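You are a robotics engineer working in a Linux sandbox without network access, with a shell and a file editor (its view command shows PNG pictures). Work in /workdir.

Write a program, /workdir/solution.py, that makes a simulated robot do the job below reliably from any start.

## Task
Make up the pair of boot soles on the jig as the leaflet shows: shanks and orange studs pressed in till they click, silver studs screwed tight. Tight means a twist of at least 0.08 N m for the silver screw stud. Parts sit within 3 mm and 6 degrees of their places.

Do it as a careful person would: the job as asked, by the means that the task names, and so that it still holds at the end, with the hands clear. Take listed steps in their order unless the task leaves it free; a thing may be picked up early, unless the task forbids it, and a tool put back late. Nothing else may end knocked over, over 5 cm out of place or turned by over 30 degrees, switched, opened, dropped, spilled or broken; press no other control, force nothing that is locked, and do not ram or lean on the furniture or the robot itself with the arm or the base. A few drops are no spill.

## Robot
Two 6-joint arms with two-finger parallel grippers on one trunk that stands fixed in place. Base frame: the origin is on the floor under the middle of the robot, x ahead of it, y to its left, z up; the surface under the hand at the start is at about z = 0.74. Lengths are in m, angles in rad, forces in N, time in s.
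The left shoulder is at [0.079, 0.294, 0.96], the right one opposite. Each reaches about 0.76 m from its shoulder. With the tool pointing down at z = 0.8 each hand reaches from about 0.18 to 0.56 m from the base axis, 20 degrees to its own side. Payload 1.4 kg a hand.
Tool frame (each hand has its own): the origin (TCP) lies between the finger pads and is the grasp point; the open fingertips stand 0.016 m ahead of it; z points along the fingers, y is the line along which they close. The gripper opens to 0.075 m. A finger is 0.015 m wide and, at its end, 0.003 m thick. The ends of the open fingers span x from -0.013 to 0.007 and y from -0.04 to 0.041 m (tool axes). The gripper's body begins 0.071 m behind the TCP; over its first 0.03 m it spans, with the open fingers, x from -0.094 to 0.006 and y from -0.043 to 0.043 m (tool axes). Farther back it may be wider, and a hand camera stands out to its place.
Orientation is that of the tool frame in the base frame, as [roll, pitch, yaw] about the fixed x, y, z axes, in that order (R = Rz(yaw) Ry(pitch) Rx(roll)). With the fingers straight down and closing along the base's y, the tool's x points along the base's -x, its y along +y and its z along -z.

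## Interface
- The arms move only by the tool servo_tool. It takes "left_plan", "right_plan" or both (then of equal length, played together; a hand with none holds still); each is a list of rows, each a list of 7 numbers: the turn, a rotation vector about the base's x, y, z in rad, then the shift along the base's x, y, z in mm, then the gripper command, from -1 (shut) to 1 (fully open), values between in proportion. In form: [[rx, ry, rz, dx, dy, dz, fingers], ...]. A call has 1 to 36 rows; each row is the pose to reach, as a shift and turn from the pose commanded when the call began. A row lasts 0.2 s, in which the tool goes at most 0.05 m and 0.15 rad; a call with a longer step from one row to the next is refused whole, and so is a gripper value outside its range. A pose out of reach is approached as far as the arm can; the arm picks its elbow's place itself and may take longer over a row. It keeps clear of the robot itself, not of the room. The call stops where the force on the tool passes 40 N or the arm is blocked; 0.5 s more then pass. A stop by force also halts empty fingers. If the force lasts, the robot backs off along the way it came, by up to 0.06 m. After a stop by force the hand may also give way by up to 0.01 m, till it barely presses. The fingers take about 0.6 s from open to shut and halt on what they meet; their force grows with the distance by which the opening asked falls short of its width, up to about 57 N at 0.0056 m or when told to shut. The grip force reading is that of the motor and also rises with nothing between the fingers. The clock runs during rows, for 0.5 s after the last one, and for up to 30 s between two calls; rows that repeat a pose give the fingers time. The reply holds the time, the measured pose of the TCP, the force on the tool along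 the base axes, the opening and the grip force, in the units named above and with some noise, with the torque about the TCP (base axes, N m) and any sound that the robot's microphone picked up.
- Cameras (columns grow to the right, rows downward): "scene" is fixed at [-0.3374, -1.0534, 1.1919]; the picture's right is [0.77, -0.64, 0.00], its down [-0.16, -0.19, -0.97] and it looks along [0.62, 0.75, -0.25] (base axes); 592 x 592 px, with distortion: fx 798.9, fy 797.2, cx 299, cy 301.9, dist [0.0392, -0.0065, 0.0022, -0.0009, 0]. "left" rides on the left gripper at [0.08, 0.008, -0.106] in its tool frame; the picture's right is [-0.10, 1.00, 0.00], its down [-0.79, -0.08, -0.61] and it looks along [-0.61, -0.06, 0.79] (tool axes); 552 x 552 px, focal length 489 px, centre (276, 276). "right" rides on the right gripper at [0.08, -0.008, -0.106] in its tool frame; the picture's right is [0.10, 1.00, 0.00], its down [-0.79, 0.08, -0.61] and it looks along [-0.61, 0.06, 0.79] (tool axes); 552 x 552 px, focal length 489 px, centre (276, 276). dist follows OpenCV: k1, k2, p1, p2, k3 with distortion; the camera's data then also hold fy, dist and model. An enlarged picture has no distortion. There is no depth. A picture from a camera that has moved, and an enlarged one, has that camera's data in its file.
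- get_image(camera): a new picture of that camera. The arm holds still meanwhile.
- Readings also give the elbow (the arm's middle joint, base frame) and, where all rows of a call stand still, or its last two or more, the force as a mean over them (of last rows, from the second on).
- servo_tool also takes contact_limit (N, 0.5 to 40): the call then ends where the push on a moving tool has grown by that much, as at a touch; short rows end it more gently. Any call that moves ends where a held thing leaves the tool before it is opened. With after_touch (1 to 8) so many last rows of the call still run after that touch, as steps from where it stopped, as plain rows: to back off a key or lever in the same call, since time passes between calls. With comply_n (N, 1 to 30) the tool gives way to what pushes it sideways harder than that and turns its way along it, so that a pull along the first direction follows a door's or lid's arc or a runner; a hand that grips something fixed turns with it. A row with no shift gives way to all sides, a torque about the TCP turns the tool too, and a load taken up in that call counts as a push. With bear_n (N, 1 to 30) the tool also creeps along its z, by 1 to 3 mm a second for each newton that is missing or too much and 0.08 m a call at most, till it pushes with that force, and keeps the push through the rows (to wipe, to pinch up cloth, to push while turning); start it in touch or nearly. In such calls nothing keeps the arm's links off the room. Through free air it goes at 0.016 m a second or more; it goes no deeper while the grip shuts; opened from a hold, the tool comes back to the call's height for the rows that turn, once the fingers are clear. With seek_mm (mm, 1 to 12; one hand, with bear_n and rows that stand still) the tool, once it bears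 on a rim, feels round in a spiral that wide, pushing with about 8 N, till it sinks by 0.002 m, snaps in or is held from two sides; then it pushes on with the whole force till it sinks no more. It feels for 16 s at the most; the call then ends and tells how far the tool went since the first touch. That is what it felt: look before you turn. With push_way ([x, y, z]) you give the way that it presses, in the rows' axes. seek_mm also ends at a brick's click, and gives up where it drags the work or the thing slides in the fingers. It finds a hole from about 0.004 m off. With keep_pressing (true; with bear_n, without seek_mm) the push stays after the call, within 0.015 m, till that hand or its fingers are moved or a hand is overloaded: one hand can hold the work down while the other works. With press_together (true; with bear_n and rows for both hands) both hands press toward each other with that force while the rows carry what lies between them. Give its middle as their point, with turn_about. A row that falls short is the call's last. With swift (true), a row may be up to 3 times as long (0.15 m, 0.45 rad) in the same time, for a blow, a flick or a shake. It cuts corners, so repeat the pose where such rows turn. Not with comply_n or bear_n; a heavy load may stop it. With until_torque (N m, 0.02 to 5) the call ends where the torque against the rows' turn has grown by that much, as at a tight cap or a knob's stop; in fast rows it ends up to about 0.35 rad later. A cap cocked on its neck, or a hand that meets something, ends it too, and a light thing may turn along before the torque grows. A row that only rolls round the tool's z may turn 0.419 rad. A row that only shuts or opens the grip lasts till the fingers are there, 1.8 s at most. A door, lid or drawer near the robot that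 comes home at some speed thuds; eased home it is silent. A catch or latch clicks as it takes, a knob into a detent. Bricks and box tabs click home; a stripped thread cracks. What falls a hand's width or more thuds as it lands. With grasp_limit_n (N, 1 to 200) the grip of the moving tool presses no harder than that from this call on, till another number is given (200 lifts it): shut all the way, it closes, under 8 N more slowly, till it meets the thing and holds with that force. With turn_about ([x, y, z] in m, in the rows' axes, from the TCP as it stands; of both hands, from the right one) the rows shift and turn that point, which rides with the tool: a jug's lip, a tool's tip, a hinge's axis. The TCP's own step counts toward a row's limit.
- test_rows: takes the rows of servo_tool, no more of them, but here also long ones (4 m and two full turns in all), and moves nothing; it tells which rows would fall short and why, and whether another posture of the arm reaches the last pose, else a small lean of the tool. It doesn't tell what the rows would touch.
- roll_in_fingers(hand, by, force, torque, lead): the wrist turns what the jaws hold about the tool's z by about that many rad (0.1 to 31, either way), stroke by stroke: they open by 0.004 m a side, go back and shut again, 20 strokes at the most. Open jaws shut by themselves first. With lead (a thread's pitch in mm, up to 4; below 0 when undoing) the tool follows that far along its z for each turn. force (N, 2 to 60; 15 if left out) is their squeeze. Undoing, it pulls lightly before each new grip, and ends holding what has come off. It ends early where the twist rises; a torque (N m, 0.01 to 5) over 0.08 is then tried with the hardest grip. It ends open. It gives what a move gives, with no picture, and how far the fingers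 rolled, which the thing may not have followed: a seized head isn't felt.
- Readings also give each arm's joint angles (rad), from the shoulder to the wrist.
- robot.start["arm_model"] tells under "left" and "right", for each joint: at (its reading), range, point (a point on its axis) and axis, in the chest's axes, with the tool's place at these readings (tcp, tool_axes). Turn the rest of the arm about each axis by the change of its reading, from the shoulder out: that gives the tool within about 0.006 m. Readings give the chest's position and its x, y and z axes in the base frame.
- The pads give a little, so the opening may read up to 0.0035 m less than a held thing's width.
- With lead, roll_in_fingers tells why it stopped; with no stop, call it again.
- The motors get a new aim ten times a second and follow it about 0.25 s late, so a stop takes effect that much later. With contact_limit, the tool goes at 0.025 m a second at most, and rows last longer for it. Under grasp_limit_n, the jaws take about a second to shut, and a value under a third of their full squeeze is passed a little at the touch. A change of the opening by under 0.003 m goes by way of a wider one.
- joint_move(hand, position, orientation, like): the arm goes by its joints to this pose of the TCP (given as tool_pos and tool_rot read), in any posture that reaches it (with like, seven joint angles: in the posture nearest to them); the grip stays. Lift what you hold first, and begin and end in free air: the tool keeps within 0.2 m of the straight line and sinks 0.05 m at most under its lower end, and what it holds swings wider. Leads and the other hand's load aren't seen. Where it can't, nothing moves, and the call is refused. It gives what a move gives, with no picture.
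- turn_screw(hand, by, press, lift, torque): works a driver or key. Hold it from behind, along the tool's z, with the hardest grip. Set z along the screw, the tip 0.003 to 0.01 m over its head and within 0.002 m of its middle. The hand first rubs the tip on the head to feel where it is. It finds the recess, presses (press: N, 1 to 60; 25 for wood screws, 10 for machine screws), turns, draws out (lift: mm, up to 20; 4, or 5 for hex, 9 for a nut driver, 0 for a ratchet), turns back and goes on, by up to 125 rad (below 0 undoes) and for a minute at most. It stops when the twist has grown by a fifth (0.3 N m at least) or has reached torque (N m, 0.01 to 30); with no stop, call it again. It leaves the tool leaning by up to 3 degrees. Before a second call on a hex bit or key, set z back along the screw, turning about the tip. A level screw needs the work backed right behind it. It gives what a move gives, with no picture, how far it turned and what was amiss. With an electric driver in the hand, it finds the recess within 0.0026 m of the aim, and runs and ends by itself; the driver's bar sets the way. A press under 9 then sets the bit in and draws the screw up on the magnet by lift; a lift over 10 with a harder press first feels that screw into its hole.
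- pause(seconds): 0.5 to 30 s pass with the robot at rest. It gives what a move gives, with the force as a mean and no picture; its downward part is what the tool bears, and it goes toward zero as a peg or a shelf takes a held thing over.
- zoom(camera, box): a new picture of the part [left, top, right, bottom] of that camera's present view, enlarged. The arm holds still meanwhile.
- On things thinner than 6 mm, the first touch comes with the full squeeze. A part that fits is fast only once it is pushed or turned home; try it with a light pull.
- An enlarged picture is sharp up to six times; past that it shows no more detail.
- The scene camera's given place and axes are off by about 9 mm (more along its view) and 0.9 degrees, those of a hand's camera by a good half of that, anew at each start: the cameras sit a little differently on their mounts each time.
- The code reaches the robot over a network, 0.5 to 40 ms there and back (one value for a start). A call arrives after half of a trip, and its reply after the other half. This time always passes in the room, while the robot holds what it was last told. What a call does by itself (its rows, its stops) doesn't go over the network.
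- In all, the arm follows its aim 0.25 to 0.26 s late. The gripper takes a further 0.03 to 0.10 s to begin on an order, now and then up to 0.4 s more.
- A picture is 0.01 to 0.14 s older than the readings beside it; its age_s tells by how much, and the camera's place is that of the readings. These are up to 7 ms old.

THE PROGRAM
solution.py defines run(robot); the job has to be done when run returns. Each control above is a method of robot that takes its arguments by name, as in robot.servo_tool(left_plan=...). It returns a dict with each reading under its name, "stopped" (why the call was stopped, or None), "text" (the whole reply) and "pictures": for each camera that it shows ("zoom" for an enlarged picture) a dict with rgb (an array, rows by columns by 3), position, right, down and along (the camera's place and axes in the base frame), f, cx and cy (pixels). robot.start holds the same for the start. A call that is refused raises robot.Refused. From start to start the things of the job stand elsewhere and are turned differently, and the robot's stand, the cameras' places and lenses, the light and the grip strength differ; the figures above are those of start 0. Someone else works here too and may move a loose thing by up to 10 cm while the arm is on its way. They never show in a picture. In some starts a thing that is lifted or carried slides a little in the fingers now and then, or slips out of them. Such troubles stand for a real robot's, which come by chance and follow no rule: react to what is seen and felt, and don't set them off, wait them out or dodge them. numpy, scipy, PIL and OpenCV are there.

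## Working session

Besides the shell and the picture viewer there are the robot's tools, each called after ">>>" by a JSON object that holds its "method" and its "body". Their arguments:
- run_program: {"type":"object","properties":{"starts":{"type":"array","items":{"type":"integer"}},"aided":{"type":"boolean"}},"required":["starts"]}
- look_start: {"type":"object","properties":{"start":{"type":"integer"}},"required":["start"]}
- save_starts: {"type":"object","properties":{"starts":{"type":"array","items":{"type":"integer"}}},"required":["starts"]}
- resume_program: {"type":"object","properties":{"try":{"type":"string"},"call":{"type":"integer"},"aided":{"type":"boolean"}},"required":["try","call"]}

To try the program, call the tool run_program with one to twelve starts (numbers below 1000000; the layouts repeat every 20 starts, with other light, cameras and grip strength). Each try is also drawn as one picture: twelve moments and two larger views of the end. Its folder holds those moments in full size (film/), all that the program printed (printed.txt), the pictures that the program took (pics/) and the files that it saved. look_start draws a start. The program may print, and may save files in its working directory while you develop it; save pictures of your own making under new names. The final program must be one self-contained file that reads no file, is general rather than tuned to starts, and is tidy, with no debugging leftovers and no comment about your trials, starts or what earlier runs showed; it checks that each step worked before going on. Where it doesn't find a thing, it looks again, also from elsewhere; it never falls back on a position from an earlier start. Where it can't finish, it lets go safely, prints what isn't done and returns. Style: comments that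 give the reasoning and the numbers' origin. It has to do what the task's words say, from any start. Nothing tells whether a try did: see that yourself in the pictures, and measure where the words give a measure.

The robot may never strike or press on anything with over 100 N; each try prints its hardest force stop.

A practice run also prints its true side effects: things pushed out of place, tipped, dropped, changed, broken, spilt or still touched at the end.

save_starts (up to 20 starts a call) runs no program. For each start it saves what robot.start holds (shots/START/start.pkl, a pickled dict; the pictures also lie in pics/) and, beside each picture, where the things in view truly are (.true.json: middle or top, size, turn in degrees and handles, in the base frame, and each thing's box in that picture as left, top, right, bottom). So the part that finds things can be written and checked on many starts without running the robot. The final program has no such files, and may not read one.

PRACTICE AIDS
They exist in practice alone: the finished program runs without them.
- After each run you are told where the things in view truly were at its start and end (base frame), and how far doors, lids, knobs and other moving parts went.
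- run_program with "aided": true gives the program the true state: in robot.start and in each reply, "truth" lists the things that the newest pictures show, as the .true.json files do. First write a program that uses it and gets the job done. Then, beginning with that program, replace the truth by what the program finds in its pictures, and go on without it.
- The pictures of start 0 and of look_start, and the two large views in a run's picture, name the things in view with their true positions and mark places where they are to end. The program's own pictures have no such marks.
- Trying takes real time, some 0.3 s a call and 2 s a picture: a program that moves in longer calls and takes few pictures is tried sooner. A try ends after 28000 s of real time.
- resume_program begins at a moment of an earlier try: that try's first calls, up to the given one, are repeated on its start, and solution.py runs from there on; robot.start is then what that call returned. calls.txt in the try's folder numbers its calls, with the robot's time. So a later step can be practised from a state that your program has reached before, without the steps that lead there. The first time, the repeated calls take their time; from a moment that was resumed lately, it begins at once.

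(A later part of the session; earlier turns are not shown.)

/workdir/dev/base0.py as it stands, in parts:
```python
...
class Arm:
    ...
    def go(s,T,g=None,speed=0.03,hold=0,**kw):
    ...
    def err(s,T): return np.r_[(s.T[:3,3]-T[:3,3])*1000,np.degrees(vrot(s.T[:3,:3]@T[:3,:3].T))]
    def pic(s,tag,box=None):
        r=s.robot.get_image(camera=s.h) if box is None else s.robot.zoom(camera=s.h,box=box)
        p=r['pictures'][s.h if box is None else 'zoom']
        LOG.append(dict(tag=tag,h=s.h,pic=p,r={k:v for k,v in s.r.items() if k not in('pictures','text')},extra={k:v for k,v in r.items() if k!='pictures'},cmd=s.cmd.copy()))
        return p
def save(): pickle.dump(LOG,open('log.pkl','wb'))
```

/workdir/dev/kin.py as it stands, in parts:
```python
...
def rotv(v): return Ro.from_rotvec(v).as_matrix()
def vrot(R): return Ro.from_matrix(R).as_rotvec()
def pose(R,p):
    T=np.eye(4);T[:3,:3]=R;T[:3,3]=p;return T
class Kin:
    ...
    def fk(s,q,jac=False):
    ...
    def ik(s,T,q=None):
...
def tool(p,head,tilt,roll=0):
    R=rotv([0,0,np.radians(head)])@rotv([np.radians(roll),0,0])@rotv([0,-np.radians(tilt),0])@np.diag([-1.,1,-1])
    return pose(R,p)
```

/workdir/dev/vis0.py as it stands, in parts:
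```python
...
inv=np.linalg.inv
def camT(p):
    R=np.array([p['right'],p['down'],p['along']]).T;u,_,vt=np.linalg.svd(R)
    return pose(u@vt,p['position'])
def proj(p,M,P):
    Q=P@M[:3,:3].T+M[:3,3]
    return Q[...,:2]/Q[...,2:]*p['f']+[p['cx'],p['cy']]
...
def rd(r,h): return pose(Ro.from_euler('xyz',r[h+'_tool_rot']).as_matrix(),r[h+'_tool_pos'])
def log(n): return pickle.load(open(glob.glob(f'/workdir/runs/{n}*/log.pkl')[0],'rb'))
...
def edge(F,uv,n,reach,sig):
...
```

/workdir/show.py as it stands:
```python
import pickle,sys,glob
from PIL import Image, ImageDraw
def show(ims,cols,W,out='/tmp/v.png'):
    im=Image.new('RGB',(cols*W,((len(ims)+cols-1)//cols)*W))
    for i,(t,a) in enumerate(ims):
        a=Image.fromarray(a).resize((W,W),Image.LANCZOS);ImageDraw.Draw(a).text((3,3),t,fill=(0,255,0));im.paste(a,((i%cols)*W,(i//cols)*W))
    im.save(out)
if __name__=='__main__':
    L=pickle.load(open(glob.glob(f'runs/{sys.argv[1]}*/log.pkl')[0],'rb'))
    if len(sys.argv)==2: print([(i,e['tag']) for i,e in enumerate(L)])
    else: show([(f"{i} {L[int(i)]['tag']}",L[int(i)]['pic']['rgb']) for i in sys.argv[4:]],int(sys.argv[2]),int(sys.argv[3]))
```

View /tmp/v.png

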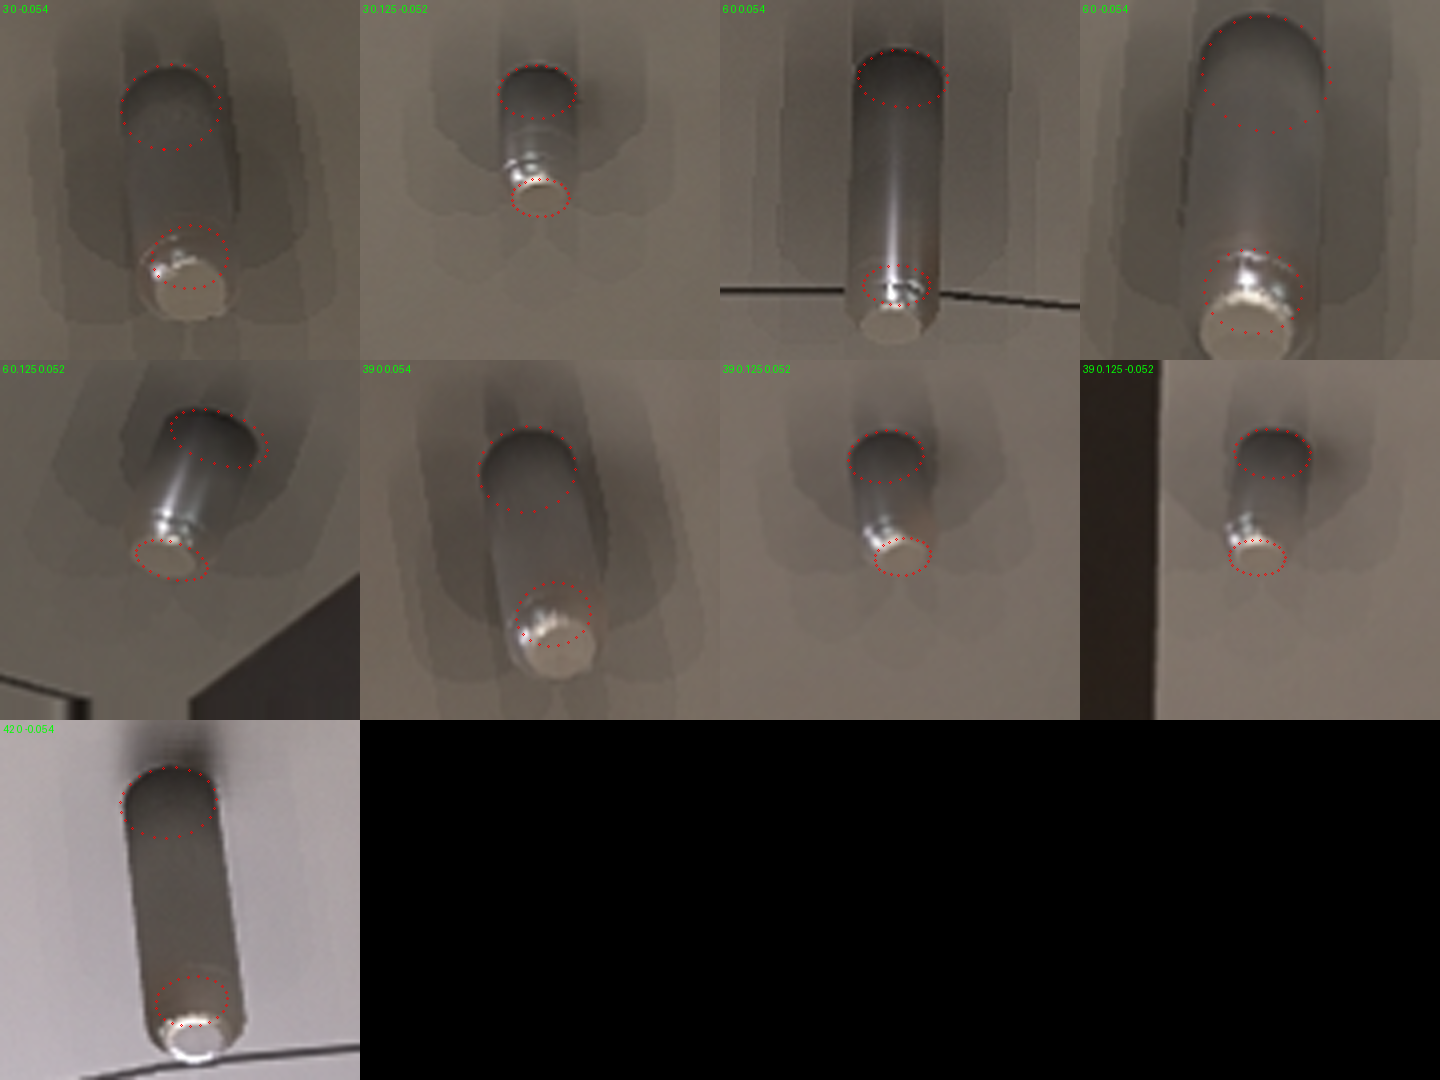

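```bash
cd /workdir/dev; cat > t7.py <<'EOF'
from vis0 import *
sv,_,_=pickle.load(open('views2.pkl','rb'));jv=pickle.load(open('jviews.pkl','rb'))
for v in sv: v['M'][:3,3]*=125/124;v['o']=1
for v in jv: v['o']=0;v['M'][:3,3]*=54/54.185
for run,s in((True,0),(False,8)):
  d=pickle.load(open(f'../shots/{s}/start.pkl','rb'))
  for h in('left','right'):
    K=Kin(d['arm_model'][h]);V=[v for v in sv+jv if v['run']==run and v['h']==h]
    X=np.array([inv(rd(v['e']['r'],h))@camT(v['pics'][0]) for v in V]);print(h,s,X[:,:3,3].mean(0)*1000,X[:,:3,3].std(0)*1000,X[:,:3,:3].mean(0).round(4).tolist())
    X0=X.mean(0);u,_,vt=np.linalg.svd(X0[:3,:3]);X0[:3,:3]=u@vt
    S0=[v for v in V if v['o']][0]['S'];O=[pose(np.eye(3),[0.51,0.01,0.7515]),S0]
    for v in V:
        v['q']=np.array(v['e']['r'][h+'_joint angles'])[[0,1,3,4,5,6]]
        v['T']=camT(v['pics'][0])@inv(X0);v['q'],_=K.ik(v['T'],v['q'])
    for mode in('mount','mount+joints','mount+tcp rot base','mount+joints+base','mount+joints+flex'):
        def f(x,pr=True):
            out=[]
            for v in V:
                o=x[12+4*v['o']:16+4*v['o']];W=O[v['o']]@pose(rotv([0,0,o[3]]),o[:3])
                Tq,J=K.fk(v['q'],True);dq=x[6:12]*('joints' in mode)
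                if 'flex' in mode: dq=dq+x[20:26]*J[2]*3
                T=K.fk(v['q']+dq)@inv(Tq)@v['T']
                if 'base' in mode: T=pose(rotv(x[20:23])@T[:3,:3],T[:3,3]+x[23:26])
                C=T@pose(rotv(x[3:6]),0*x[:3])@X0@pose(np.eye(3),x[:3])
                E=W@inv(v['M']);Ct=(C@inv(X0));Et=E@inv(X0)
                out+=[(Ct[:3,3]-Et[:3,3])*1000,np.degrees(vrot(C[:3,:3]@E[:3,:3].T))*3]
            return np.concatenate(out+([x[:12]*10,x[20:]*10,x[[14,16,17,18]]*1000,x[[19]]*100] if pr else []))
        r=least_squares(f,np.zeros(26));e=f(r.x,False).reshape(-1,6)/[1,1,1,3,3,3];x=r.x
        print('  ',mode,'rms',np.sqrt((e**2).mean(0)).round(2),'| X',(x[:3]*1000).round(1),np.degrees(x[3:6]).round(1),'dq',np.degrees(x[6:12]).round(1),np.degrees(x[20:26]).round(1))
EOF
time python3 t7.py
```

```text
left 0 [  79.449    7.513 -106.536] [0.2   0.121 0.094] [[-0.0977, -0.7874, -0.6086], [0.9952, -0.077, -0.0601], [0.0005, -0.6116, 0.7912]]
   mount rms [0.62 0.74 1.06 1.32 1.5  0.24] | X [2.3 7.8 4. ] [-2.2  0.2  4.5] dq [ 0. -0.  0. -0.  0.  0.] [0. 0. 0. 0. 0. 0.]
   mount+joints rms [0.49 0.7  0.69 0.47 0.18 0.13] | X [0.2 8.1 2.5] [-0.4 -0.9  1.5] dq [ 1.3  0.7 -0.7  0.4  2.8 -1.5] [0. 0. 0. 0. 0. 0.]
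   mount+tcp rot base rms [0.55 0.46 1.01 0.26 0.49 0.21] | X [1.6 4.8 6.2] [-0.1 -0.9  6.8] dq [-0.  0.  0.  0.  0.  0.] [ 3.  -0.7  2.8  0.2 -0.2  0.2]
   mount+joints+base rms [0.18 0.13 0.38 0.07 0.1  0.13] | X [-0.7  3.6  6.3] [-0.2 -0.7  1.8] dq [ 2.7  0.9  1.  -0.2  2.3 -1.5] [ 0.2 -1.7  2.   0.4  0.6  0.8]
   mount+joints+flex rms [0.56 0.71 0.42 0.36 0.12 0.14] | X [0.1 5.  4.9] [-0.3 -0.4  1.6] dq [ 1.4 -0.9 -1.3  0.7  2.9 -1.6] [-0.  -0.9 -0.6 -1.3 -2.9  0.2]
right 0 [  79.561   -7.526 -105.149] [0.306 0.171 0.152] [[0.0978, -0.7869, -0.6093], [0.9952, 0.0772, 0.0601], [-0.0003, -0.6123, 0.7906]]
   mount rms [0.52 0.76 1.06 0.84 0.54 0.11] | X [-1.1  0.5 12. ] [-0.5  0.3  0.3] dq [-0. -0.  0. -0. -0.  0.] [0. 0. 0. 0. 0. 0.]
   mount+joints rms [0.74 1.07 0.61 0.3  0.17 0.13] | X [-1.5  3.7  8.4] [ 0.2 -0.2  0. ] dq [-0.3  1.3 -1.3  1.  -0.6  0. ] [0. 0. 0. 0. 0. 0.]
   mount+tcp rot base rms [0.52 0.58 1.12 0.67 0.3  0.11] | X [-0.3 -1.  13.4] [ 0.1 -0.2  0.1] dq [ 0.  0. -0. -0. -0. -0.] [ 0.2  1.  -0.5  0.1 -0.   0.1]
   mount+joints+base rms [0.3  0.31 0.2  0.09 0.09 0.13] | X [-0.2 -3.3 14.2] [ 0.  -0.1  0.2] dq [ 2.3  1.   1.6 -0.8 -1.   0.1] [-0.3 -1.  -2.4  0.2 -1.2  1. ]
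   mount+joints+flex rms [0.81 1.06 0.32 0.23 0.08 0.13] | X [-1.9  0.8 10.7] [ 0.2  0.2 -0. ] dq [-0.3  0.4 -2.2  1.6 -0.6 -0. ] [ 0.  -0.5 -0.9 -1.6 -1.7  0.3]
left 8 [  79.164    7.759 -106.441] [0.266 0.347 0.181] [[-0.0954, -0.7883, -0.6078], [0.9954, -0.0753, -0.0587], [0.0005, -0.6107, 0.7919]]
   mount rms [0.98 0.55 0.56 0.52 0.32 0.12] | X [-2.4 -1.2 10.3] [-0.2  0.4 -2.9] dq [-0.  0. -0. -0.  0.  0.] [0. 0. 0. 0. 0. 0.]
   mount+joints rms [0.43 0.57 0.4  0.35 0.21 0.13] | X [-1.1  1.7  7.7] [ 0.2  0.  -1.5] dq [-0.   0.8 -0.4  0.1  0.5  1.5] [0. 0. 0. 0. 0. 0.]
   mount+tcp rot base rms [0.39 0.57 0.45 0.43 0.14 0.12] | X [-2.3  3.1  6.3] [ 0.4  0.2 -2.4] dq [0. 0. 0. 0. 0. 0.] [ 0.6  0.1  0.8  0.   0.1 -0.4]
   mount+joints+base rms [0.39 0.51 0.5  0.15 0.11 0.12] | X [-1.2  2.3  7.3] [ 0.3  0.1 -1.5] dq [-0.  -0.3  0.8  0.7 -0.   1.4] [ 0.4 -0.9  0.2  0.3  0.1 -0.3]
   mount+joints+flex rms [0.37 0.62 0.39 0.31 0.17 0.12] | X [-1.1 -0.1  9. ] [ 0.2  0.1 -1.5] dq [-0.1  0.5 -0.4  0.3  0.4  1.5] [-0.  -0.1  0.1 -1.1 -3.9  0.1]
right 8 [  79.891   -7.98  -105.379] [0.361 0.279 0.193] [[0.0993, -0.7881, -0.6075], [0.9951, 0.0783, 0.0612], [-0.0006, -0.6106, 0.7919]]
   mount rms [0.88 0.74 0.7  1.01 1.46 0.33] | X [-1.4  4.5  2.7] [-1.9 -0.5 -1.3] dq [-0.  0.  0. -0. -0. -0.] [0. 0. 0. 0. 0. 0.]
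   mount+joints rms [0.75 0.85 0.61 0.33 0.34 0.2 ] | X [-0.8  5.3  1.7] [ 0.   0.  -0.7] dq [-1.1 -0.3  1.  -1.5 -2.5 -0.7] [0. 0. 0. 0. 0. 0.]
   mount+tcp rot base rms [0.71 0.74 0.78 0.21 1.11 0.44] | X [-1.3  6.8  0.3] [-0.4  0.4 -1.1] dq [-0. -0.  0. -0. -0.  0.] [ 2.  -0.8 -0.2  0.  -0.1 -0.2]
   mount+joints+base rms [0.71 0.78 0.66 0.1  0.3  0.19] | X [-0.6  7.   0.2] [-0.1  0.2 -0.8] dq [-0.9  0.3 -0.2 -0.5 -2.9 -0.9] [-0.4 -0.7 -0.8 -0.1 -0.1 -0.2]
   mount+joints+flex rms [0.67 0.85 0.59 0.23 0.35 0.2 ] | X [-0.7  3.4  2.8] [ 0.1  0.2 -0.7] dq [-1.1 -1.   1.4 -1.4 -2.6 -0.7] [ 0.  -0.3  0.5 -1.4 -5.3  0.2]
real	0m7.922s
user	0m7.967s
sys	0m0.120s
```

```bash
cd /workdir/dev; cat > e3.py <<'EOF'
def run(robot):
    np.set_printoptions(precision=1)
    A={h:Arm(robot,h) for h in('left','right')}
    l=A['left'];a=A['right']
    l.go(tool([0.33,0.33,0.98],0,0))
    def watch(T,n=4,tag=''):
        s=f'{tag} {a.err(T)[:3]}'
        for k in range(n):
            a.r=robot.pause(seconds=0.5*(k+1));s+=f' {a.err(T)[:3]}'
        print(s,a.r['right_ft_force'])
    def sh(T,d): return pose(T[:3,:3],T[:3,3]+np.array(d)/1000)
    for T in(tool([0.63,-0.04,0.82],25,42),tool([0.5,-0.3,0.82],0,15)):
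        a.go(sh(T,[-30,0,40]));a.go(T);watch(T,5,'big')
        for d in([0,0,-5],[0,0,-10],[1,0,-10],[2,0,-10],[2,1,-10],[2,2,-10],[1,1,-10],[0,0,-10],[0,0,-11],[0,0,-9],[0,0,0]):
            a.go(sh(T,d));watch(sh(T,d),3,str(d))
        for k in range(3):
            a.go(sh(T,[0,0,10]));a.go(T,speed=0.002);watch(T,2,'slow down')
        for k in range(3):
            a.go(sh(T,[0,0,10]));a.go(T,hold=8);watch(T,2,'hold')
        for k in range(3):
            a.go(sh(T,[0,0,10]));a.go(T)
            rows=[[0,0,0,*(np.array([np.cos(i*2.1),np.sin(i*2.1),np.cos(i*np.pi)])*3*(1-i/12)),1] for i in range(13)]
            a.r=robot.servo_tool(right_plan=[[float(x) for x in r] for r in rows]);watch(T,2,'dither')
    a.go(tool([0.40,-0.04,0.90],0,0),-1)
    l.go(tool([0.40,0.2,0.93],-45,25));l.go(tool([0.40,0.10,0.885],-90,52),hold=3)
    l.pic('side');l.pic('sidez',[176,176,376,376])
    a.go(tool([0.40,-0.04,0.90],-90,0),-0.6,hold=3)
    l.pic('front');l.pic('frontz',[176,176,376,376])
    a.go(tool([0.40,-0.04,0.90],0,0),1,hold=3)
    l.pic('side');l.pic('sidez',[176,176,376,376])
    l.go(tool([0.40,0.2,0.93],-45,25));l.go(tool([0.33,0.33,0.98],0,0))
    a.go(tool([0.33,-0.2,0.95],0,0),1,hold=3)
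    for g in (1,0,-0.6,-1):
        a.go(a.cmd,g,hold=4);a.pic(f'g{g}');a.pic(f'g{g}z',[110,150,450,490]);print(a.r['right_grip_width'])
        if g<0:a.pic(f'g{g}zz',[200,170,350,320])
    save()
EOF
cat kin.py base0.py e3.py > ../solution.py
```

```text
(no output)
```

>>> {"method": "run_program", "body": {"starts": [0]}}

```text
start 0: the program ran to its end; ended at 283 s after 209 calls; force stops 0; side effects: none; picture: runs/008_start0/film.png
truly, at the start (base frame, m): left boot sole middle [0.575, 0.362, 0.757], turned -92.0 degrees; right boot sole middle [0.552, -0.437, 0.757], turned -84.0 degrees; yellow clamp bar middle [0.645, -0.313, 0.758], turned -86.0 degrees; black shank middle [0.616, 0.234, 0.754], turned 0.0 degrees; orange stud middle [0.521, 0.209, 0.756], turned -90.0 degrees; orange stud middle [0.52, 0.259, 0.756], turned -90.0 degrees; orange stud middle [0.566, 0.209, 0.756], turned -90.0 degrees; orange stud middle [0.565, 0.259, 0.756], turned -90.0 degrees; silver screw stud middle [0.476, 0.208, 0.757], turned -90.0 degrees; silver screw stud middle [0.475, 0.258, 0.757], turned -90.0 degrees; black shank middle [0.584, -0.306, 0.754], turned 4.0 degrees; orange stud middle [0.488, -0.288, 0.756], turned -86.0 degrees; orange stud middle [0.491, -0.337, 0.756], turned -86.0 degrees; orange stud middle [0.533, -0.285, 0.756], turned -86.0 degrees; orange stud middle [0.536, -0.335, 0.756], turned -86.0 degrees; silver screw stud middle [0.443, -0.29, 0.757], turned -86.0 degrees
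truly, at the end (base frame, m): left boot sole middle [0.575, 0.362, 0.757], turned -92.0 degrees; right boot sole middle [0.552, -0.437, 0.757], turned -84.0 degrees; yellow clamp bar middle [0.645, -0.313, 0.758], turned -86.0 degrees; black shank middle [0.616, 0.234, 0.754], turned 0.0 degrees; orange stud middle [0.521, 0.209, 0.756], turned -90.0 degrees; orange stud middle [0.52, 0.259, 0.756], turned -90.0 degrees; orange stud middle [0.566, 0.209, 0.756], turned -90.0 degrees; orange stud middle [0.565, 0.259, 0.756], turned -90.0 degrees; silver screw stud middle [0.476, 0.208, 0.757], turned -90.0 degrees; silver screw stud middle [0.475, 0.258, 0.757], turned -90.0 degrees; black shank middle [0.584, -0.306, 0.754], turned 4.0 degrees; orange stud middle [0.488, -0.288, 0.756], turned -86.0 degrees; orange stud middle [0.491, -0.337, 0.756], turned -86.0 degrees; orange stud middle [0.533, -0.285, 0.756], turned -86.0 degrees; orange stud middle [0.536, -0.335, 0.756], turned -86.0 degrees; silver screw stud middle [0.443, -0.29, 0.757], turned -86.0 degrees
 [-1.8 -0.7 -7.8] [-1.7 -0.6 -7.7] [-1.6 -0.6 -7.5] [0.0, 0.0, 0.3]
slow down [0.  1.  2.8] [0.3 0.  2.7] [0.2 0.  2.7] [0.2, 1.4, 0.5]
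slow down [0.5 0.1 2.1] [0.5 0.  2.2] [0.4 0.  2.1] [0.9, 0.4, 0.1]
slow down [-0.1  0.   2.2] [-0.1  0.1  2.2] [-0.1  0.   2.1] [0.6, 0.1, -0.2]
hold [0.3 0.2 2. ] [0.3 0.2 2. ] [0.3 0.2 1.9] [2.0, 0.4, 0.3]
hold [1.2 0.5 2.8] [1.2 0.5 2.8] [1.1 0.5 2.7] [0.7, 0.8, 0.6]
hold [0.9 0.1 2.7] [0.9 0.1 2.7] [0.9 0.1 2.6] [0.9, 0.4, -0.2]
dither [-0.1 -0.2 -1.4] [ 0.  -0.2 -1.4] [ 0.  -0.2 -1.3] [-1.7, -1.5, 0.9]
dither [-0.8  0.5 -2.7] [ 0.   0.1 -1.9] [ 0.   0.1 -1.8] [-1.3, -1.0, 0.0]
dither [ 0.  -0.4 -2.7] [ 0.  -0.4 -2.7] [ 0.  -0.4 -2.6] [0.0, 0.6, -0.6]
big [-2.9  0.4  0.4] [-3.   0.9  0.7] [-2.9  0.9  0.7] [-2.8  0.9  0.7] [-2.7  0.8  0.7] [-2.6  0.8  0.7] [-1.7, 0.8, 0.0]
[0, 0, -5] [-0.4  0.7  2.1] [-0.5  1.1  2.3] [-0.5  1.1  2.3] [-0.6  1.1  2.2] [-0.6, -0.5, 0.3]
[0, 0, -10] [1.1 1.3 2.7] [1.1 1.2 2.9] [1.  1.2 2.8] [1.  1.1 2.7] [0.0, 0.9, 0.2]
[1, 0, -10] [-1.2  0.6  0.7] [-1.1  1.   0.8] [-1.1  1.   0.8] [-1.1  0.9  0.8] [-0.8, 0.3, -0.2]
[2, 0, -10] [-0.8  1.5  1.1] [-0.2  0.8  0.9] [-0.1  0.8  0.9] [-0.1  0.8  1. ] [-1.4, 0.2, -0.2]
[2, 1, -10] [-0.2  0.6  0.6] [-0.2  0.6  0.6] [-0.1  0.6  0.6] [-0.1  0.6  0.6] [-2.4, 0.5, 0.6]
[2, 2, -10] [0.3 0.  1.1] [0.4 0.  1. ] [0.4 0.  1.1] [0.4 0.  1.1] [-1.3, -0.2, -0.5]
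[1, 1, -10] [0.4 0.5 0.5] [0.3 0.5 0.3] [0.3 0.5 0.3] [0.2 0.5 0.3] [-0.5, -0.3, 0.0]
[0, 0, -10] [ 0.4  0.8 -0.8] [ 0.3  0.8 -0.9] [ 0.3  0.8 -0.9] [ 0.3  0.8 -0.9] [0.6, -0.1, 0.5]
[0, 0, -11] [ 0.5  1.3 -0.1] [0.5 1.2 0. ] [ 0.5  1.2 -0.1] [ 0.4  1.2 -0.1] [1.3, 0.4, 0.1]
[0, 0, -9] [ 0.3  0.4 -1.7] [ 0.2  0.9 -2. ] [ 0.2  0.9 -2. ] [ 0.1  0.9 -2. ] [1.4, 0.6, -0.3]
[0, 0, 0] [-2.   1.  -6.1] [-1.8  0.9 -5.7] [-1.7  0.9 -5.6] [-1.7  0.8 -5.5] [0.4, -0.4, -1.0]
slow down [-0.3  2.1  2.1] [-0.2  1.2  2.3] [-0.2  1.2  2.3] [-1.0, -0.2, 0.5]
slow down [0.7 1.2 3. ] [0.7 1.1 3.2] [0.7 1.1 3.2] [-0.6, 0.0, 0.0]
slow down [0.5 0.  3.3] [0.3 0.9 2.9] [0.3 0.9 2.8] [0.5, -0.3, 0.2]
hold [1.7 0.5 3.2] [1.6 0.5 3.1] [1.6 0.5 3. ] [0.5, 0.4, 0.7]
hold [0.5 1.  2.9] [0.5 1.  2.9] [0.5 1.  2.8] [-0.1, 0.1, 0.0]
hold [0.5 0.8 2.4] [0.5 0.8 2.4] [0.4 0.8 2.3] [0.7, -0.4, 0.9]
dither [-0.6  0.5 -1.3] [-0.6  0.6 -1.3] [-0.6  0.6 -1.3] [-0.6, 0.9, 0.3]
dither [0.6 0.1 0.5] [0.6 0.1 0.5] [0.6 0.1 0.5] [0.7, -0.5, 0.1]
dither [-0.1  0.7  0. ] [-0.1  0.7  0.1] [-0.1  0.7  0.1] [0.1, -0.5, 0.0]
0.0749
0.0378
0.0149
0.0
```

```bash
cd /workdir; head -24 runs/008*/printed.txt; python3 show.py 008 4 480 0 1 3 5 7 11 12 15
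```

```text
big [ 1.3 -0.7  2.2] [ 2.2 -0.7  3.4] [ 2.2 -0.7  3.4] [ 2.3 -0.7  3.4] [ 2.3 -0.7  3.4] [ 2.4 -0.7  3.5] [-1.9, -0.8, 0.4]
[0, 0, -5] [1.2 0.7 4.3] [ 1.8 -0.2  5.1] [ 1.8 -0.2  5.1] [ 1.8 -0.2  5. ] [-0.8, -0.1, -0.2]
[0, 0, -10] [1.7 0.6 5.3] [1.9 0.1 5.2] [1.8 0.  5.1] [1.7 0.  4.9] [0.2, 0.3, -0.1]
[1, 0, -10] [ 1.1 -0.2  3.5] [ 1.1 -0.2  3.6] [ 1.2 -0.2  3.6] [ 1.2 -0.2  3.6] [-1.5, -0.8, -0.5]
[2, 0, -10] [ 1.  -1.2  2.4] [ 0.7 -0.1  2.8] [ 0.7 -0.1  2.8] [ 0.7 -0.1  2.8] [-1.6, 0.1, 0.2]
[2, 1, -10] [0.8 0.9 2.2] [ 1.4 -0.1  2.9] [ 1.4 -0.1  2.9] [1.5 0.  2.9] [-2.2, -0.9, 0.0]
[2, 2, -10] [ 1.2 -0.3  3. ] [ 1.3 -0.4  3. ] [ 1.3 -0.3  3. ] [ 1.3 -0.3  3. ] [-1.9, -2.1, -0.5]
[1, 1, -10] [ 1.5 -0.1  1.4] [ 1.4 -0.1  1.2] [ 1.4 -0.1  1.2] [ 1.3 -0.2  1.1] [-0.2, 0.9, 1.0]
[0, 0, -10] [-0.3 -0.8 -3.4] [-0.4 -0.9 -3.7] [-0.4 -0.9 -3.6] [-0.4 -0.9 -3.6] [1.5, 1.1, -1.3]
[0, 0, -11] [-0.6 -0.6 -2.8] [-0.5 -0.6 -2.7] [-0.5 -0.6 -2.6] [-0.5 -0.6 -2.6] [0.1, 0.3, -0.2]
[0, 0, -9] [-0.8 -0.6 -4.2] [-0.8 -0.7 -4.7] [-0.8 -0.7 -4.7] [-1.1 -0.8 -4.9] [1.6, 2.1, -0.4]
[0, 0, 0] [-2.  -0.5 -8.8] [-1.8 -0.7 -7.8] [-1.7 -0.6 -7.7] [-1.6 -0.6 -7.5] [0.0, 0.0, 0.3]
slow down [0.  1.  2.8] [0.3 0.  2.7] [0.2 0.  2.7] [0.2, 1.4, 0.5]
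slow down [0.5 0.1 2.1] [0.5 0.  2.2] [0.4 0.  2.1] [0.9, 0.4, 0.1]
slow down [-0.1  0.   2.2] [-0.1  0.1  2.2] [-0.1  0.   2.1] [0.6, 0.1, -0.2]
hold [0.3 0.2 2. ] [0.3 0.2 2. ] [0.3 0.2 1.9] [2.0, 0.4, 0.3]
hold [1.2 0.5 2.8] [1.2 0.5 2.8] [1.1 0.5 2.7] [0.7, 0.8, 0.6]
hold [0.9 0.1 2.7] [0.9 0.1 2.7] [0.9 0.1 2.6] [0.9, 0.4, -0.2]
dither [-0.1 -0.2 -1.4] [ 0.  -0.2 -1.4] [ 0.  -0.2 -1.3] [-1.7, -1.5, 0.9]
dither [-0.8  0.5 -2.7] [ 0.   0.1 -1.9] [ 0.   0.1 -1.8] [-1.3, -1.0, 0.0]
dither [ 0.  -0.4 -2.7] [ 0.  -0.4 -2.7] [ 0.  -0.4 -2.6] [0.0, 0.6, -0.6]
big [-2.9  0.4  0.4] [-3.   0.9  0.7] [-2.9  0.9  0.7] [-2.8  0.9  0.7] [-2.7  0.8  0.7] [-2.6  0.8  0.7] [-1.7, 0.8, 0.0]
[0, 0, -5] [-0.4  0.7  2.1] [-0.5  1.1  2.3] [-0.5  1.1  2.3] [-0.6  1.1  2.2] [-0.6, -0.5, 0.3]
[0, 0, -10] [1.1 1.3 2.7] [1.1 1.2 2.9] [1.  1.2 2.8] [1.  1.1 2.7] [0.0, 0.9, 0.2]
```

View /tmp/v.png

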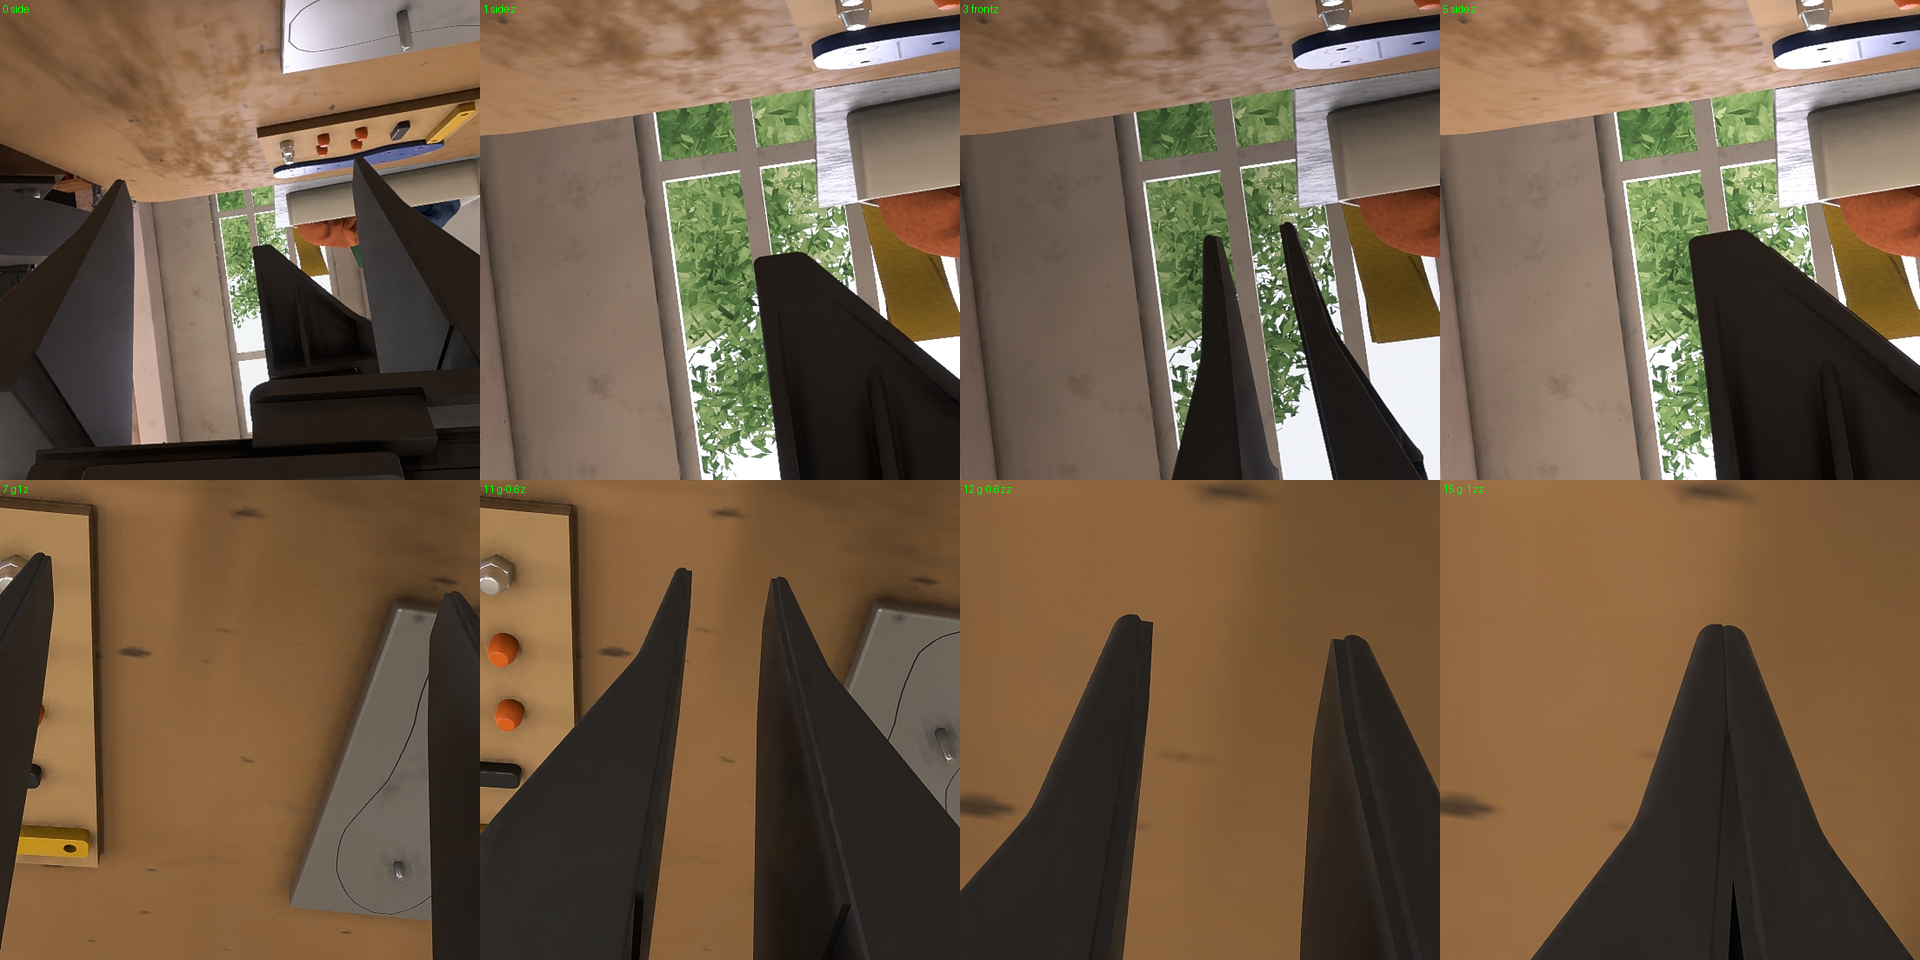

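```bash
cd /workdir/dev; cat > t8.py <<'EOF'
from vis0 import *
import sys;sys.path.append('..');from show import show
def mount(h):
    s=1 if h=='left' else -1
    al=np.array([-0.609,-0.06*s,0.791]);r=np.array([-0.0985*s,0.9951,0]);al/=np.linalg.norm(al);r-=al*(al@r);r/=np.linalg.norm(r)
    return pose(np.array([r,np.cross(al,r),al]).T,[0.0795,0.0078*s,-0.106])
G=[]
for s in range(20):
    d=pickle.load(open(f'../shots/{s}/start.pkl','rb'))
    for h in('left','right'): G.append(dict(s=s,h=h,pics=[(d['pictures'][h],0.075)],x=np.zeros(6)))
L=log('006')
for e in L:
    if e['tag'] in('g1','g0.5','g0'): G[16+(e['h']=='right')]['pics'].append((e['pic'],e['r'][e['h']+'_grip_width']))
for e in log('008'):
    if e['tag'] in('g1','g1z','g0','g0z'): G[1]['pics'].append((e['pic'],e['r'][e['h']+'_grip_width']))
V=np.array([[6,22,-40],[6,8.5,-8],[6,3.5,15],[5,0,16],[-4,0,16],[-50,0,-30]])/1000
SEG=[(0,1,1),(1,2,1),(3,4,1),(4,5,1)]
def pts(V,w):
    A=[];B=[]
    for s in(1,-1):
        W=(V+[0,w/2,0])*[1,s,1]
        for i,j,_ in SEG:
            t=np.linspace(0.1,0.9,14)[:,None];A.append(W[i]+(W[j]-W[i])*t);B.append(np.tile((W[j]-W[i])*s,(14,1)))
    return np.vstack(A),np.vstack(B)
def Mof(g,x): return inv(mount(g['h'])@pose(rotv(x[3:]),x[:3]))
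def meas(g,p,w,reach):
    M=Mof(g,g['x']);P,D=pts(V,w);uv=proj(p,M,P);t=proj(p,M,P+D*0.01)-uv;n=np.c_[-t[:,1],t[:,0]];n/=np.linalg.norm(n,axis=1)[:,None]
    off,st=edge(np.log(p['rgb'][...,0].astype('f4')+30),uv,n,reach,1.2)
    return n,uv+n*off[:,None],st>0.15
def fitg(g,reach):
    ob=[(p,w,*meas(g,p,w,reach*p['f']/489)) for p,w in g['pics']]
    f=lambda x:np.concatenate([((proj(p,Mof(g,x),pts(V,w)[0])-q)*n).sum(1)[ok] for p,w,n,q,ok in ob]+[x[:3]/0.02,x[3:]/0.01*min(1,reach/8)])
    r=least_squares(f,g['x'],loss='soft_l1',f_scale=max(reach/8,.3),x_scale=0.01);g['x']=r.x;g['e']=np.median(np.abs(r.fun));return ob
for g in G:
    for reach in(30,20,12): fitg(g,reach)
for it,reach in enumerate((14,10,8,5,3,2,2)):
    for g in G: g['ob']=fitg(g,reach)
    def un(y):
        W=V+y.reshape(-1,3)/1000;W[3:,1]=0;W[3:5,2]=0.016;return W
    from scipy.sparse import lil_matrix
    def f(z):
        W=un(z[:18]);out=[]
        for i,g in enumerate(G):
            x=g['x']+z[18+6*i:24+6*i]/1000;M=Mof(g,x)
            out+=[((proj(p,M,pts(W,w)[0])-q)*n).sum(1)[ok] for p,w,n,q,ok in g['ob']]+[x[:3]/0.005*0.2,x[3:]/0.006*0.2]
        return np.concatenate(out+[z[:18]*0.3])
    S=[]
    for i,g in enumerate(G): S+=[i]*(sum(o[4].sum() for o in g['ob'])+6)
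    sp=lil_matrix((len(S)+18,18+6*len(G)));sp[:,:18]=1
    for k,i in enumerate(S): sp[k,18+6*i:24+6*i]=1
    r=least_squares(f,np.zeros(18+6*len(G)),loss='soft_l1',f_scale=0.3,jac_sparsity=sp,max_nfev=15,x_scale='jac')
    V=un(r.x[:18])
    for i,g in enumerate(G): g['x']=g['x']+r.x[18+6*i:24+6*i]/1000
    print(reach,np.median(np.abs(r.fun)),(V*1000).round(1).tolist())
X=np.array([g['x'] for g in G]);X[:,:3]*=1000;X[:,3:]*=57.3
print(X.mean(0),X.std(0));print(X[[0,1,16,17,35,39]]);print(np.round([g['e'] for g in G],2))
ims=[]
for g,k in((G[1],2),(G[1],4),(G[39],0)):
    p,w=g['pics'][k];A=p['rgb'].copy()
    for u in proj(p,Mof(g,g['x']),pts(V,w)[0]): cv2.circle(A,(int(u[0]),int(u[1])),1,(0,255,0))
    ims.append(('',A))
show(ims,3,552)
pickle.dump((V,[g['x'] for g in G]),open('finger.pkl','wb'))
EOF
time python3 t8.py
```

```text
14 0.14912816801801299 [[8.1, 19.6, -41.8], [7.9, 7.1, -11.5], [7.7, 3.9, 8.3], [3.5, 0.0, 16.0], [-5.9, 0.0, 16.0], [-80.3, 0.0, -74.6]]
10 0.13152968704235823 [[8.2, 19.5, -41.8], [8.2, 7.2, -11.5], [8.4, 4.1, 5.9], [19.4, 0.0, 16.0], [-5.4, 0.0, 16.0], [-69.9, 0.0, -75.8]]
8 0.13280358822591515 [[7.8, 19.5, -41.8], [7.4, 7.1, -11.5], [7.2, 4.2, 5.2], [19.6, 0.0, 16.0], [-6.7, 0.0, 16.0], [-69.3, 0.0, -76.3]]
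5 0.12798675680508895 [[7.7, 19.6, -41.9], [7.3, 7.2, -11.4], [7.2, 4.5, 3.4], [19.2, 0.0, 16.0], [-6.8, 0.0, 16.0], [-69.1, 0.0, -76.2]]
3 0.12042477398235554 [[7.8, 19.7, -41.9], [7.5, 7.2, -11.5], [7.5, 4.6, 3.3], [19.2, 0.0, 16.0], [-6.4, 0.0, 16.0], [-69.1, 0.0, -76.2]]
2 0.11259148170000442 [[7.7, 19.8, -41.9], [7.5, 7.2, -11.4], [7.5, 4.6, 3.4], [19.5, 0.0, 16.0], [-6.3, 0.0, 16.0], [-69.2, 0.0, -75.9]]
2 0.11255334991799931 [[7.6, 19.8, -41.8], [7.5, 7.2, -11.4], [7.5, 4.6, 3.4], [19.6, 0.0, 16.0], [-6.3, 0.0, 16.0], [-69.1, 0.0, -75.8]]
[ 0.049 -0.717  1.215  0.116 -0.046  0.001] [4.04  3.323 6.353 0.307 0.572 0.326]
[[  1.716   4.806   2.797  -0.546  -0.653   0.438]
 [ -3.376  -1.001  10.867  -0.081   0.368  -0.469]
 [  0.652  -0.904  10.22    0.094  -0.114  -0.362]
 [ -2.649   3.513   3.622   0.205   0.661  -0.082]
 [  0.848   4.526  -4.616  -0.522   0.234   0.328]
 [  0.227   4.95  -12.546  -0.139  -0.034  -0.083]]
[0.11 0.4  0.12 0.07 0.07 0.08 0.07 0.07 0.09 0.1  0.1  0.08 0.1  0.12 0.08 0.11 0.27 0.13 0.07 0.13 0.1  0.07 0.07 0.08 0.1  0.15 0.09 0.12 0.12 0.07 0.13 0.09 0.1  0.11 0.09 0.08 0.08 0.16 0.11
 0.09]
real	0m43.990s
user	0m43.685s
sys	0m0.276s
```

View /tmp/v.png

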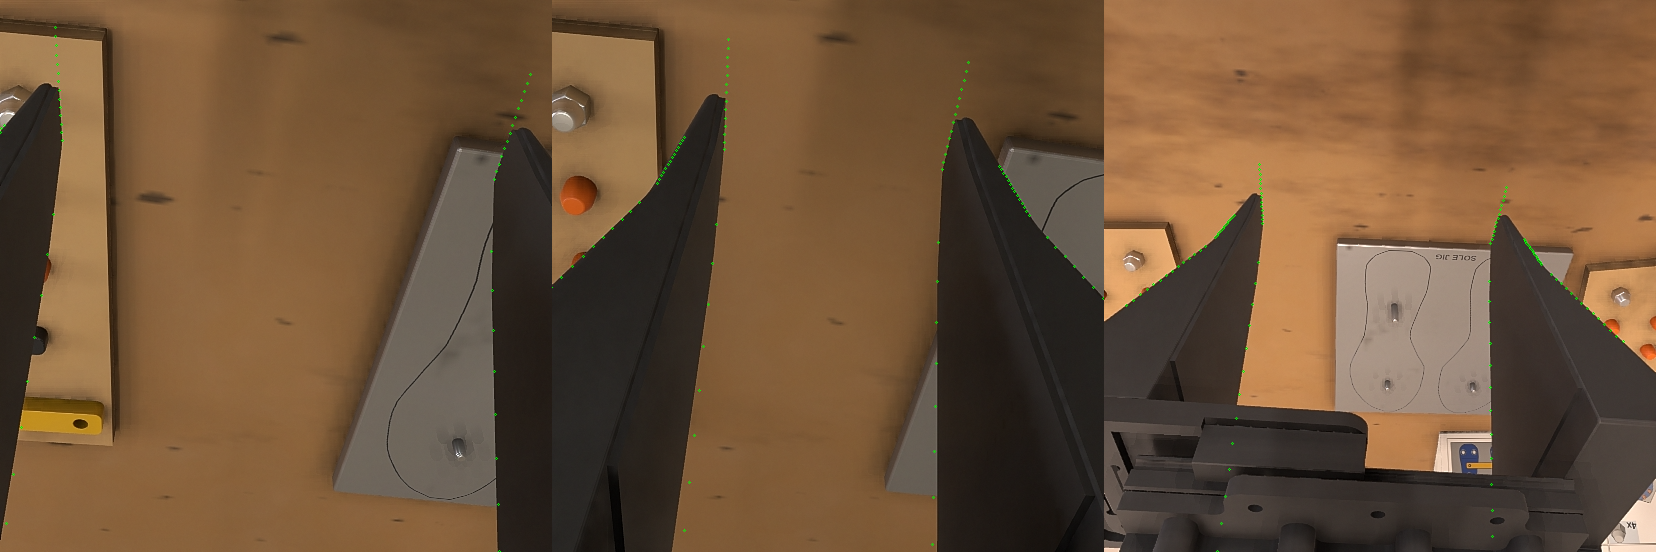

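```bash
cd /workdir/dev; python3 - <<'EOF'
s=open('t8.py').read()
s=s.replace("V=np.array([[6,22,-40],[6,8.5,-8],[6,3.5,15],[5,0,16],[-4,0,16],[-50,0,-30]])/1000","V=np.array([[7.6,19.2,-40],[7.5,7.2,-11.4],[7.0,2.4,15],[5,-0.3,16],[-6.3,-0.3,16],[-44.6,0.5,-40]])/1000;V0=V.copy()")
s=s.replace("SEG=[(0,1,1),(1,2,1),(3,4,1),(4,5,1)]","SEG=[(0,1,14),(1,2,14),(2,3,4),(3,4,8),(4,5,16)]")
s=s.replace("for i,j,_ in SEG:\n            t=np.linspace(0.1,0.9,14)","for i,j,k in SEG:\n            t=(np.linspace(0.1,0.9,k) if k>4 else np.linspace(0.3,0.6,k))").replace("(14,1)","(k,1)")
s=s.replace("W[3:,1]=0;W[3:5,2]=0.016;return W","W[3:5,2]=0.016;W[[0,5],2]=-0.04;return W")
s=s.replace("[z[:18]*0.3])","[(W-V0).ravel()*300])")
s=s.replace("x=np.zeros(6)))","x=pickle.load(open('finger.pkl','rb'))[1][len(G)]))").replace("for reach in(30,20,12)","for reach in(8,)").replace("(14,10,8,5,3,2,2)","(8,5,4,3,2,2)").replace("pickle.dump((V,[g['x'] for g in G]),open('finger.pkl'","pickle.dump((V,[g['x'] for g in G]),open('finger2.pkl'")
open('t8b.py','w').write(s)
EOF
time python3 t8b.py
```

```text
8 0.11835409165529676 [[8.6, 19.1, -40.0], [8.2, 7.5, -11.1], [7.9, 2.7, 17.0], [7.1, 0.1, 16.0], [-5.8, 0.1, 16.0], [-51.7, 2.1, -40.0]]
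5 0.11486722118430426 [[8.3, 19.2, -40.0], [7.9, 7.5, -10.9], [7.8, 2.6, 17.1], [6.9, 0.0, 16.0], [-6.4, 0.2, 16.0], [-52.7, 2.3, -40.0]]
4 0.11579650955593013 [[8.1, 19.3, -40.0], [7.8, 7.5, -10.9], [7.6, 2.6, 17.2], [6.8, -0.0, 16.0], [-6.7, 0.2, 16.0], [-53.0, 2.3, -40.0]]
3 0.11744997097134041 [[8.0, 19.2, -40.0], [7.7, 7.5, -10.9], [7.6, 2.6, 17.2], [6.7, -0.0, 16.0], [-6.8, 0.2, 16.0], [-53.0, 2.3, -40.0]]
2 0.11639327922411653 [[8.0, 19.2, -40.0], [7.7, 7.5, -10.9], [7.5, 2.6, 17.2], [6.7, -0.0, 16.0], [-6.9, 0.2, 16.0], [-53.0, 2.3, -40.0]]
2 0.11653269650597498 [[8.0, 19.2, -40.0], [7.7, 7.5, -10.9], [7.5, 2.6, 17.2], [6.6, -0.0, 16.0], [-6.9, 0.2, 16.0], [-53.0, 2.3, -40.0]]
[-0.064 -0.905  0.653  0.207 -0.005 -0.016] [3.199 3.307 6.414 0.309 0.29  0.303]
[[  0.077   4.618   2.329  -0.466  -0.012   0.25 ]
 [ -2.904  -1.154  10.411   0.085   0.171  -0.339]
 [  0.435  -1.124   9.754   0.19   -0.015  -0.388]
 [ -2.522   3.201   3.061   0.219   0.601  -0.07 ]
 [  1.895   4.435  -5.169  -0.413  -0.151   0.44 ]
 [  1.21    4.808 -13.146  -0.059  -0.382   0.022]]
[0.08 0.24 0.12 0.08 0.09 0.07 0.09 0.07 0.13 0.09 0.07 0.07 0.1  0.16 0.07 0.09 0.29 0.2  0.07 0.06 0.17 0.06 0.11 0.06 0.12 0.09 0.06 0.15 0.11 0.07 0.1  0.08 0.11 0.13 0.09 0.1  0.09 0.1  0.11
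 0.08]
real	0m35.132s
user	0m35.153s
sys	0m0.168s
```

View /tmp/v.png

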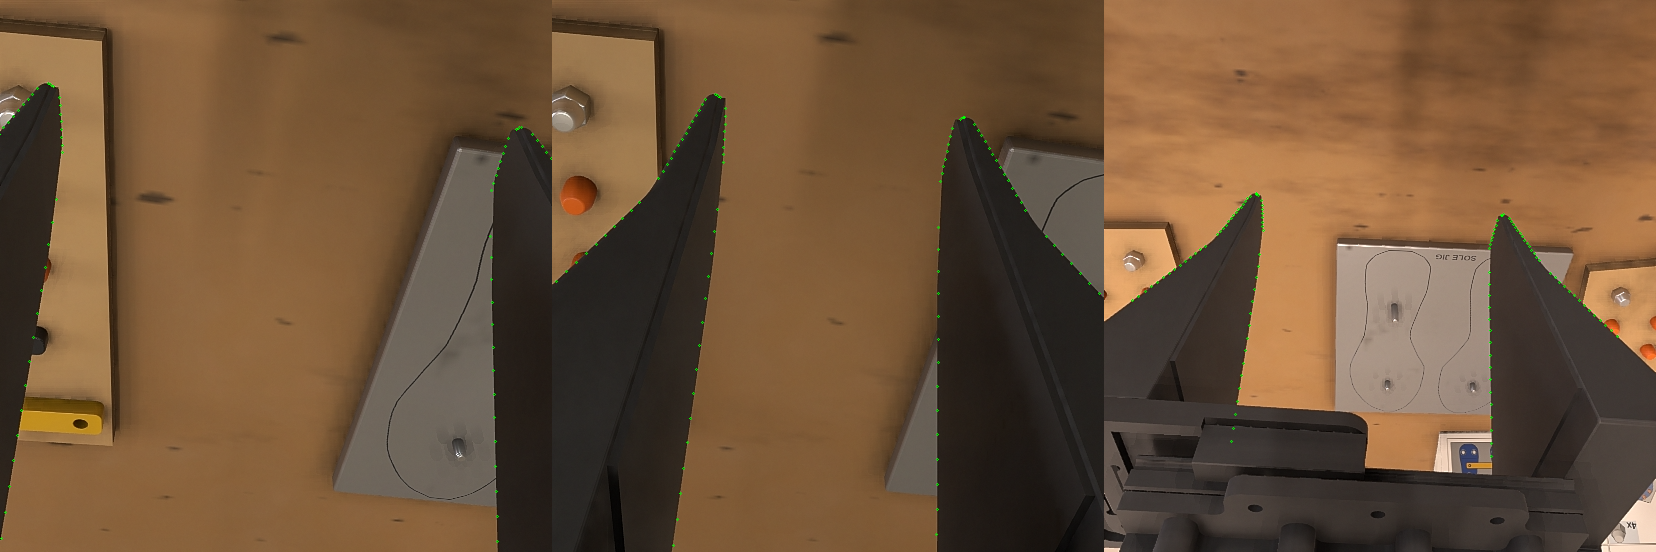

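```bash
cd /workdir/dev; cat > e4.py <<'EOF'
def run(robot):
    rng=np.random.default_rng(0)
    A={h:Arm(robot,h) for h in('left','right')}
    A['left'].go(tool([0.33,0.33,0.98],0,0))
    D=[]
    for h,sg in(('right',-1),('left',1)):
        a=A[h]
        for T in(tool([0.64,sg*0.04,0.83],-sg*25,44),tool([0.5,sg*0.3,0.83],0,15),tool([0.55,sg*0.06,0.83],0,28)):
            q0,_=a.kin.ik(T);a.go(T,hold=2);q=q0.copy()
            for k in range(30):
                q=q0+0.6*(q-q0)+rng.normal(size=6)*rng.choice([0.003,0.008,0.015])*[0.5,0.7,1,1,1,1]
                a.go(a.kin.fk(q),hold=2,speed=0.004 if k%2 else 0.03)
                D.append((h,k,q.copy(),a.kin.ik(a.T,q)[0],np.array(a.r[h+'_joint angles'])[[0,1,3,4,5,6]],a.r[h+'_ft_force'],a.r[h+'_ft_torque'],a.r['time_s']))
        a.go(tool([0.33,sg*0.33,0.98],0,0))
    pickle.dump(D,open('d.pkl','wb'))
EOF
cat kin.py base0.py e4.py > ../solution.py
```

```text
(no output)
```

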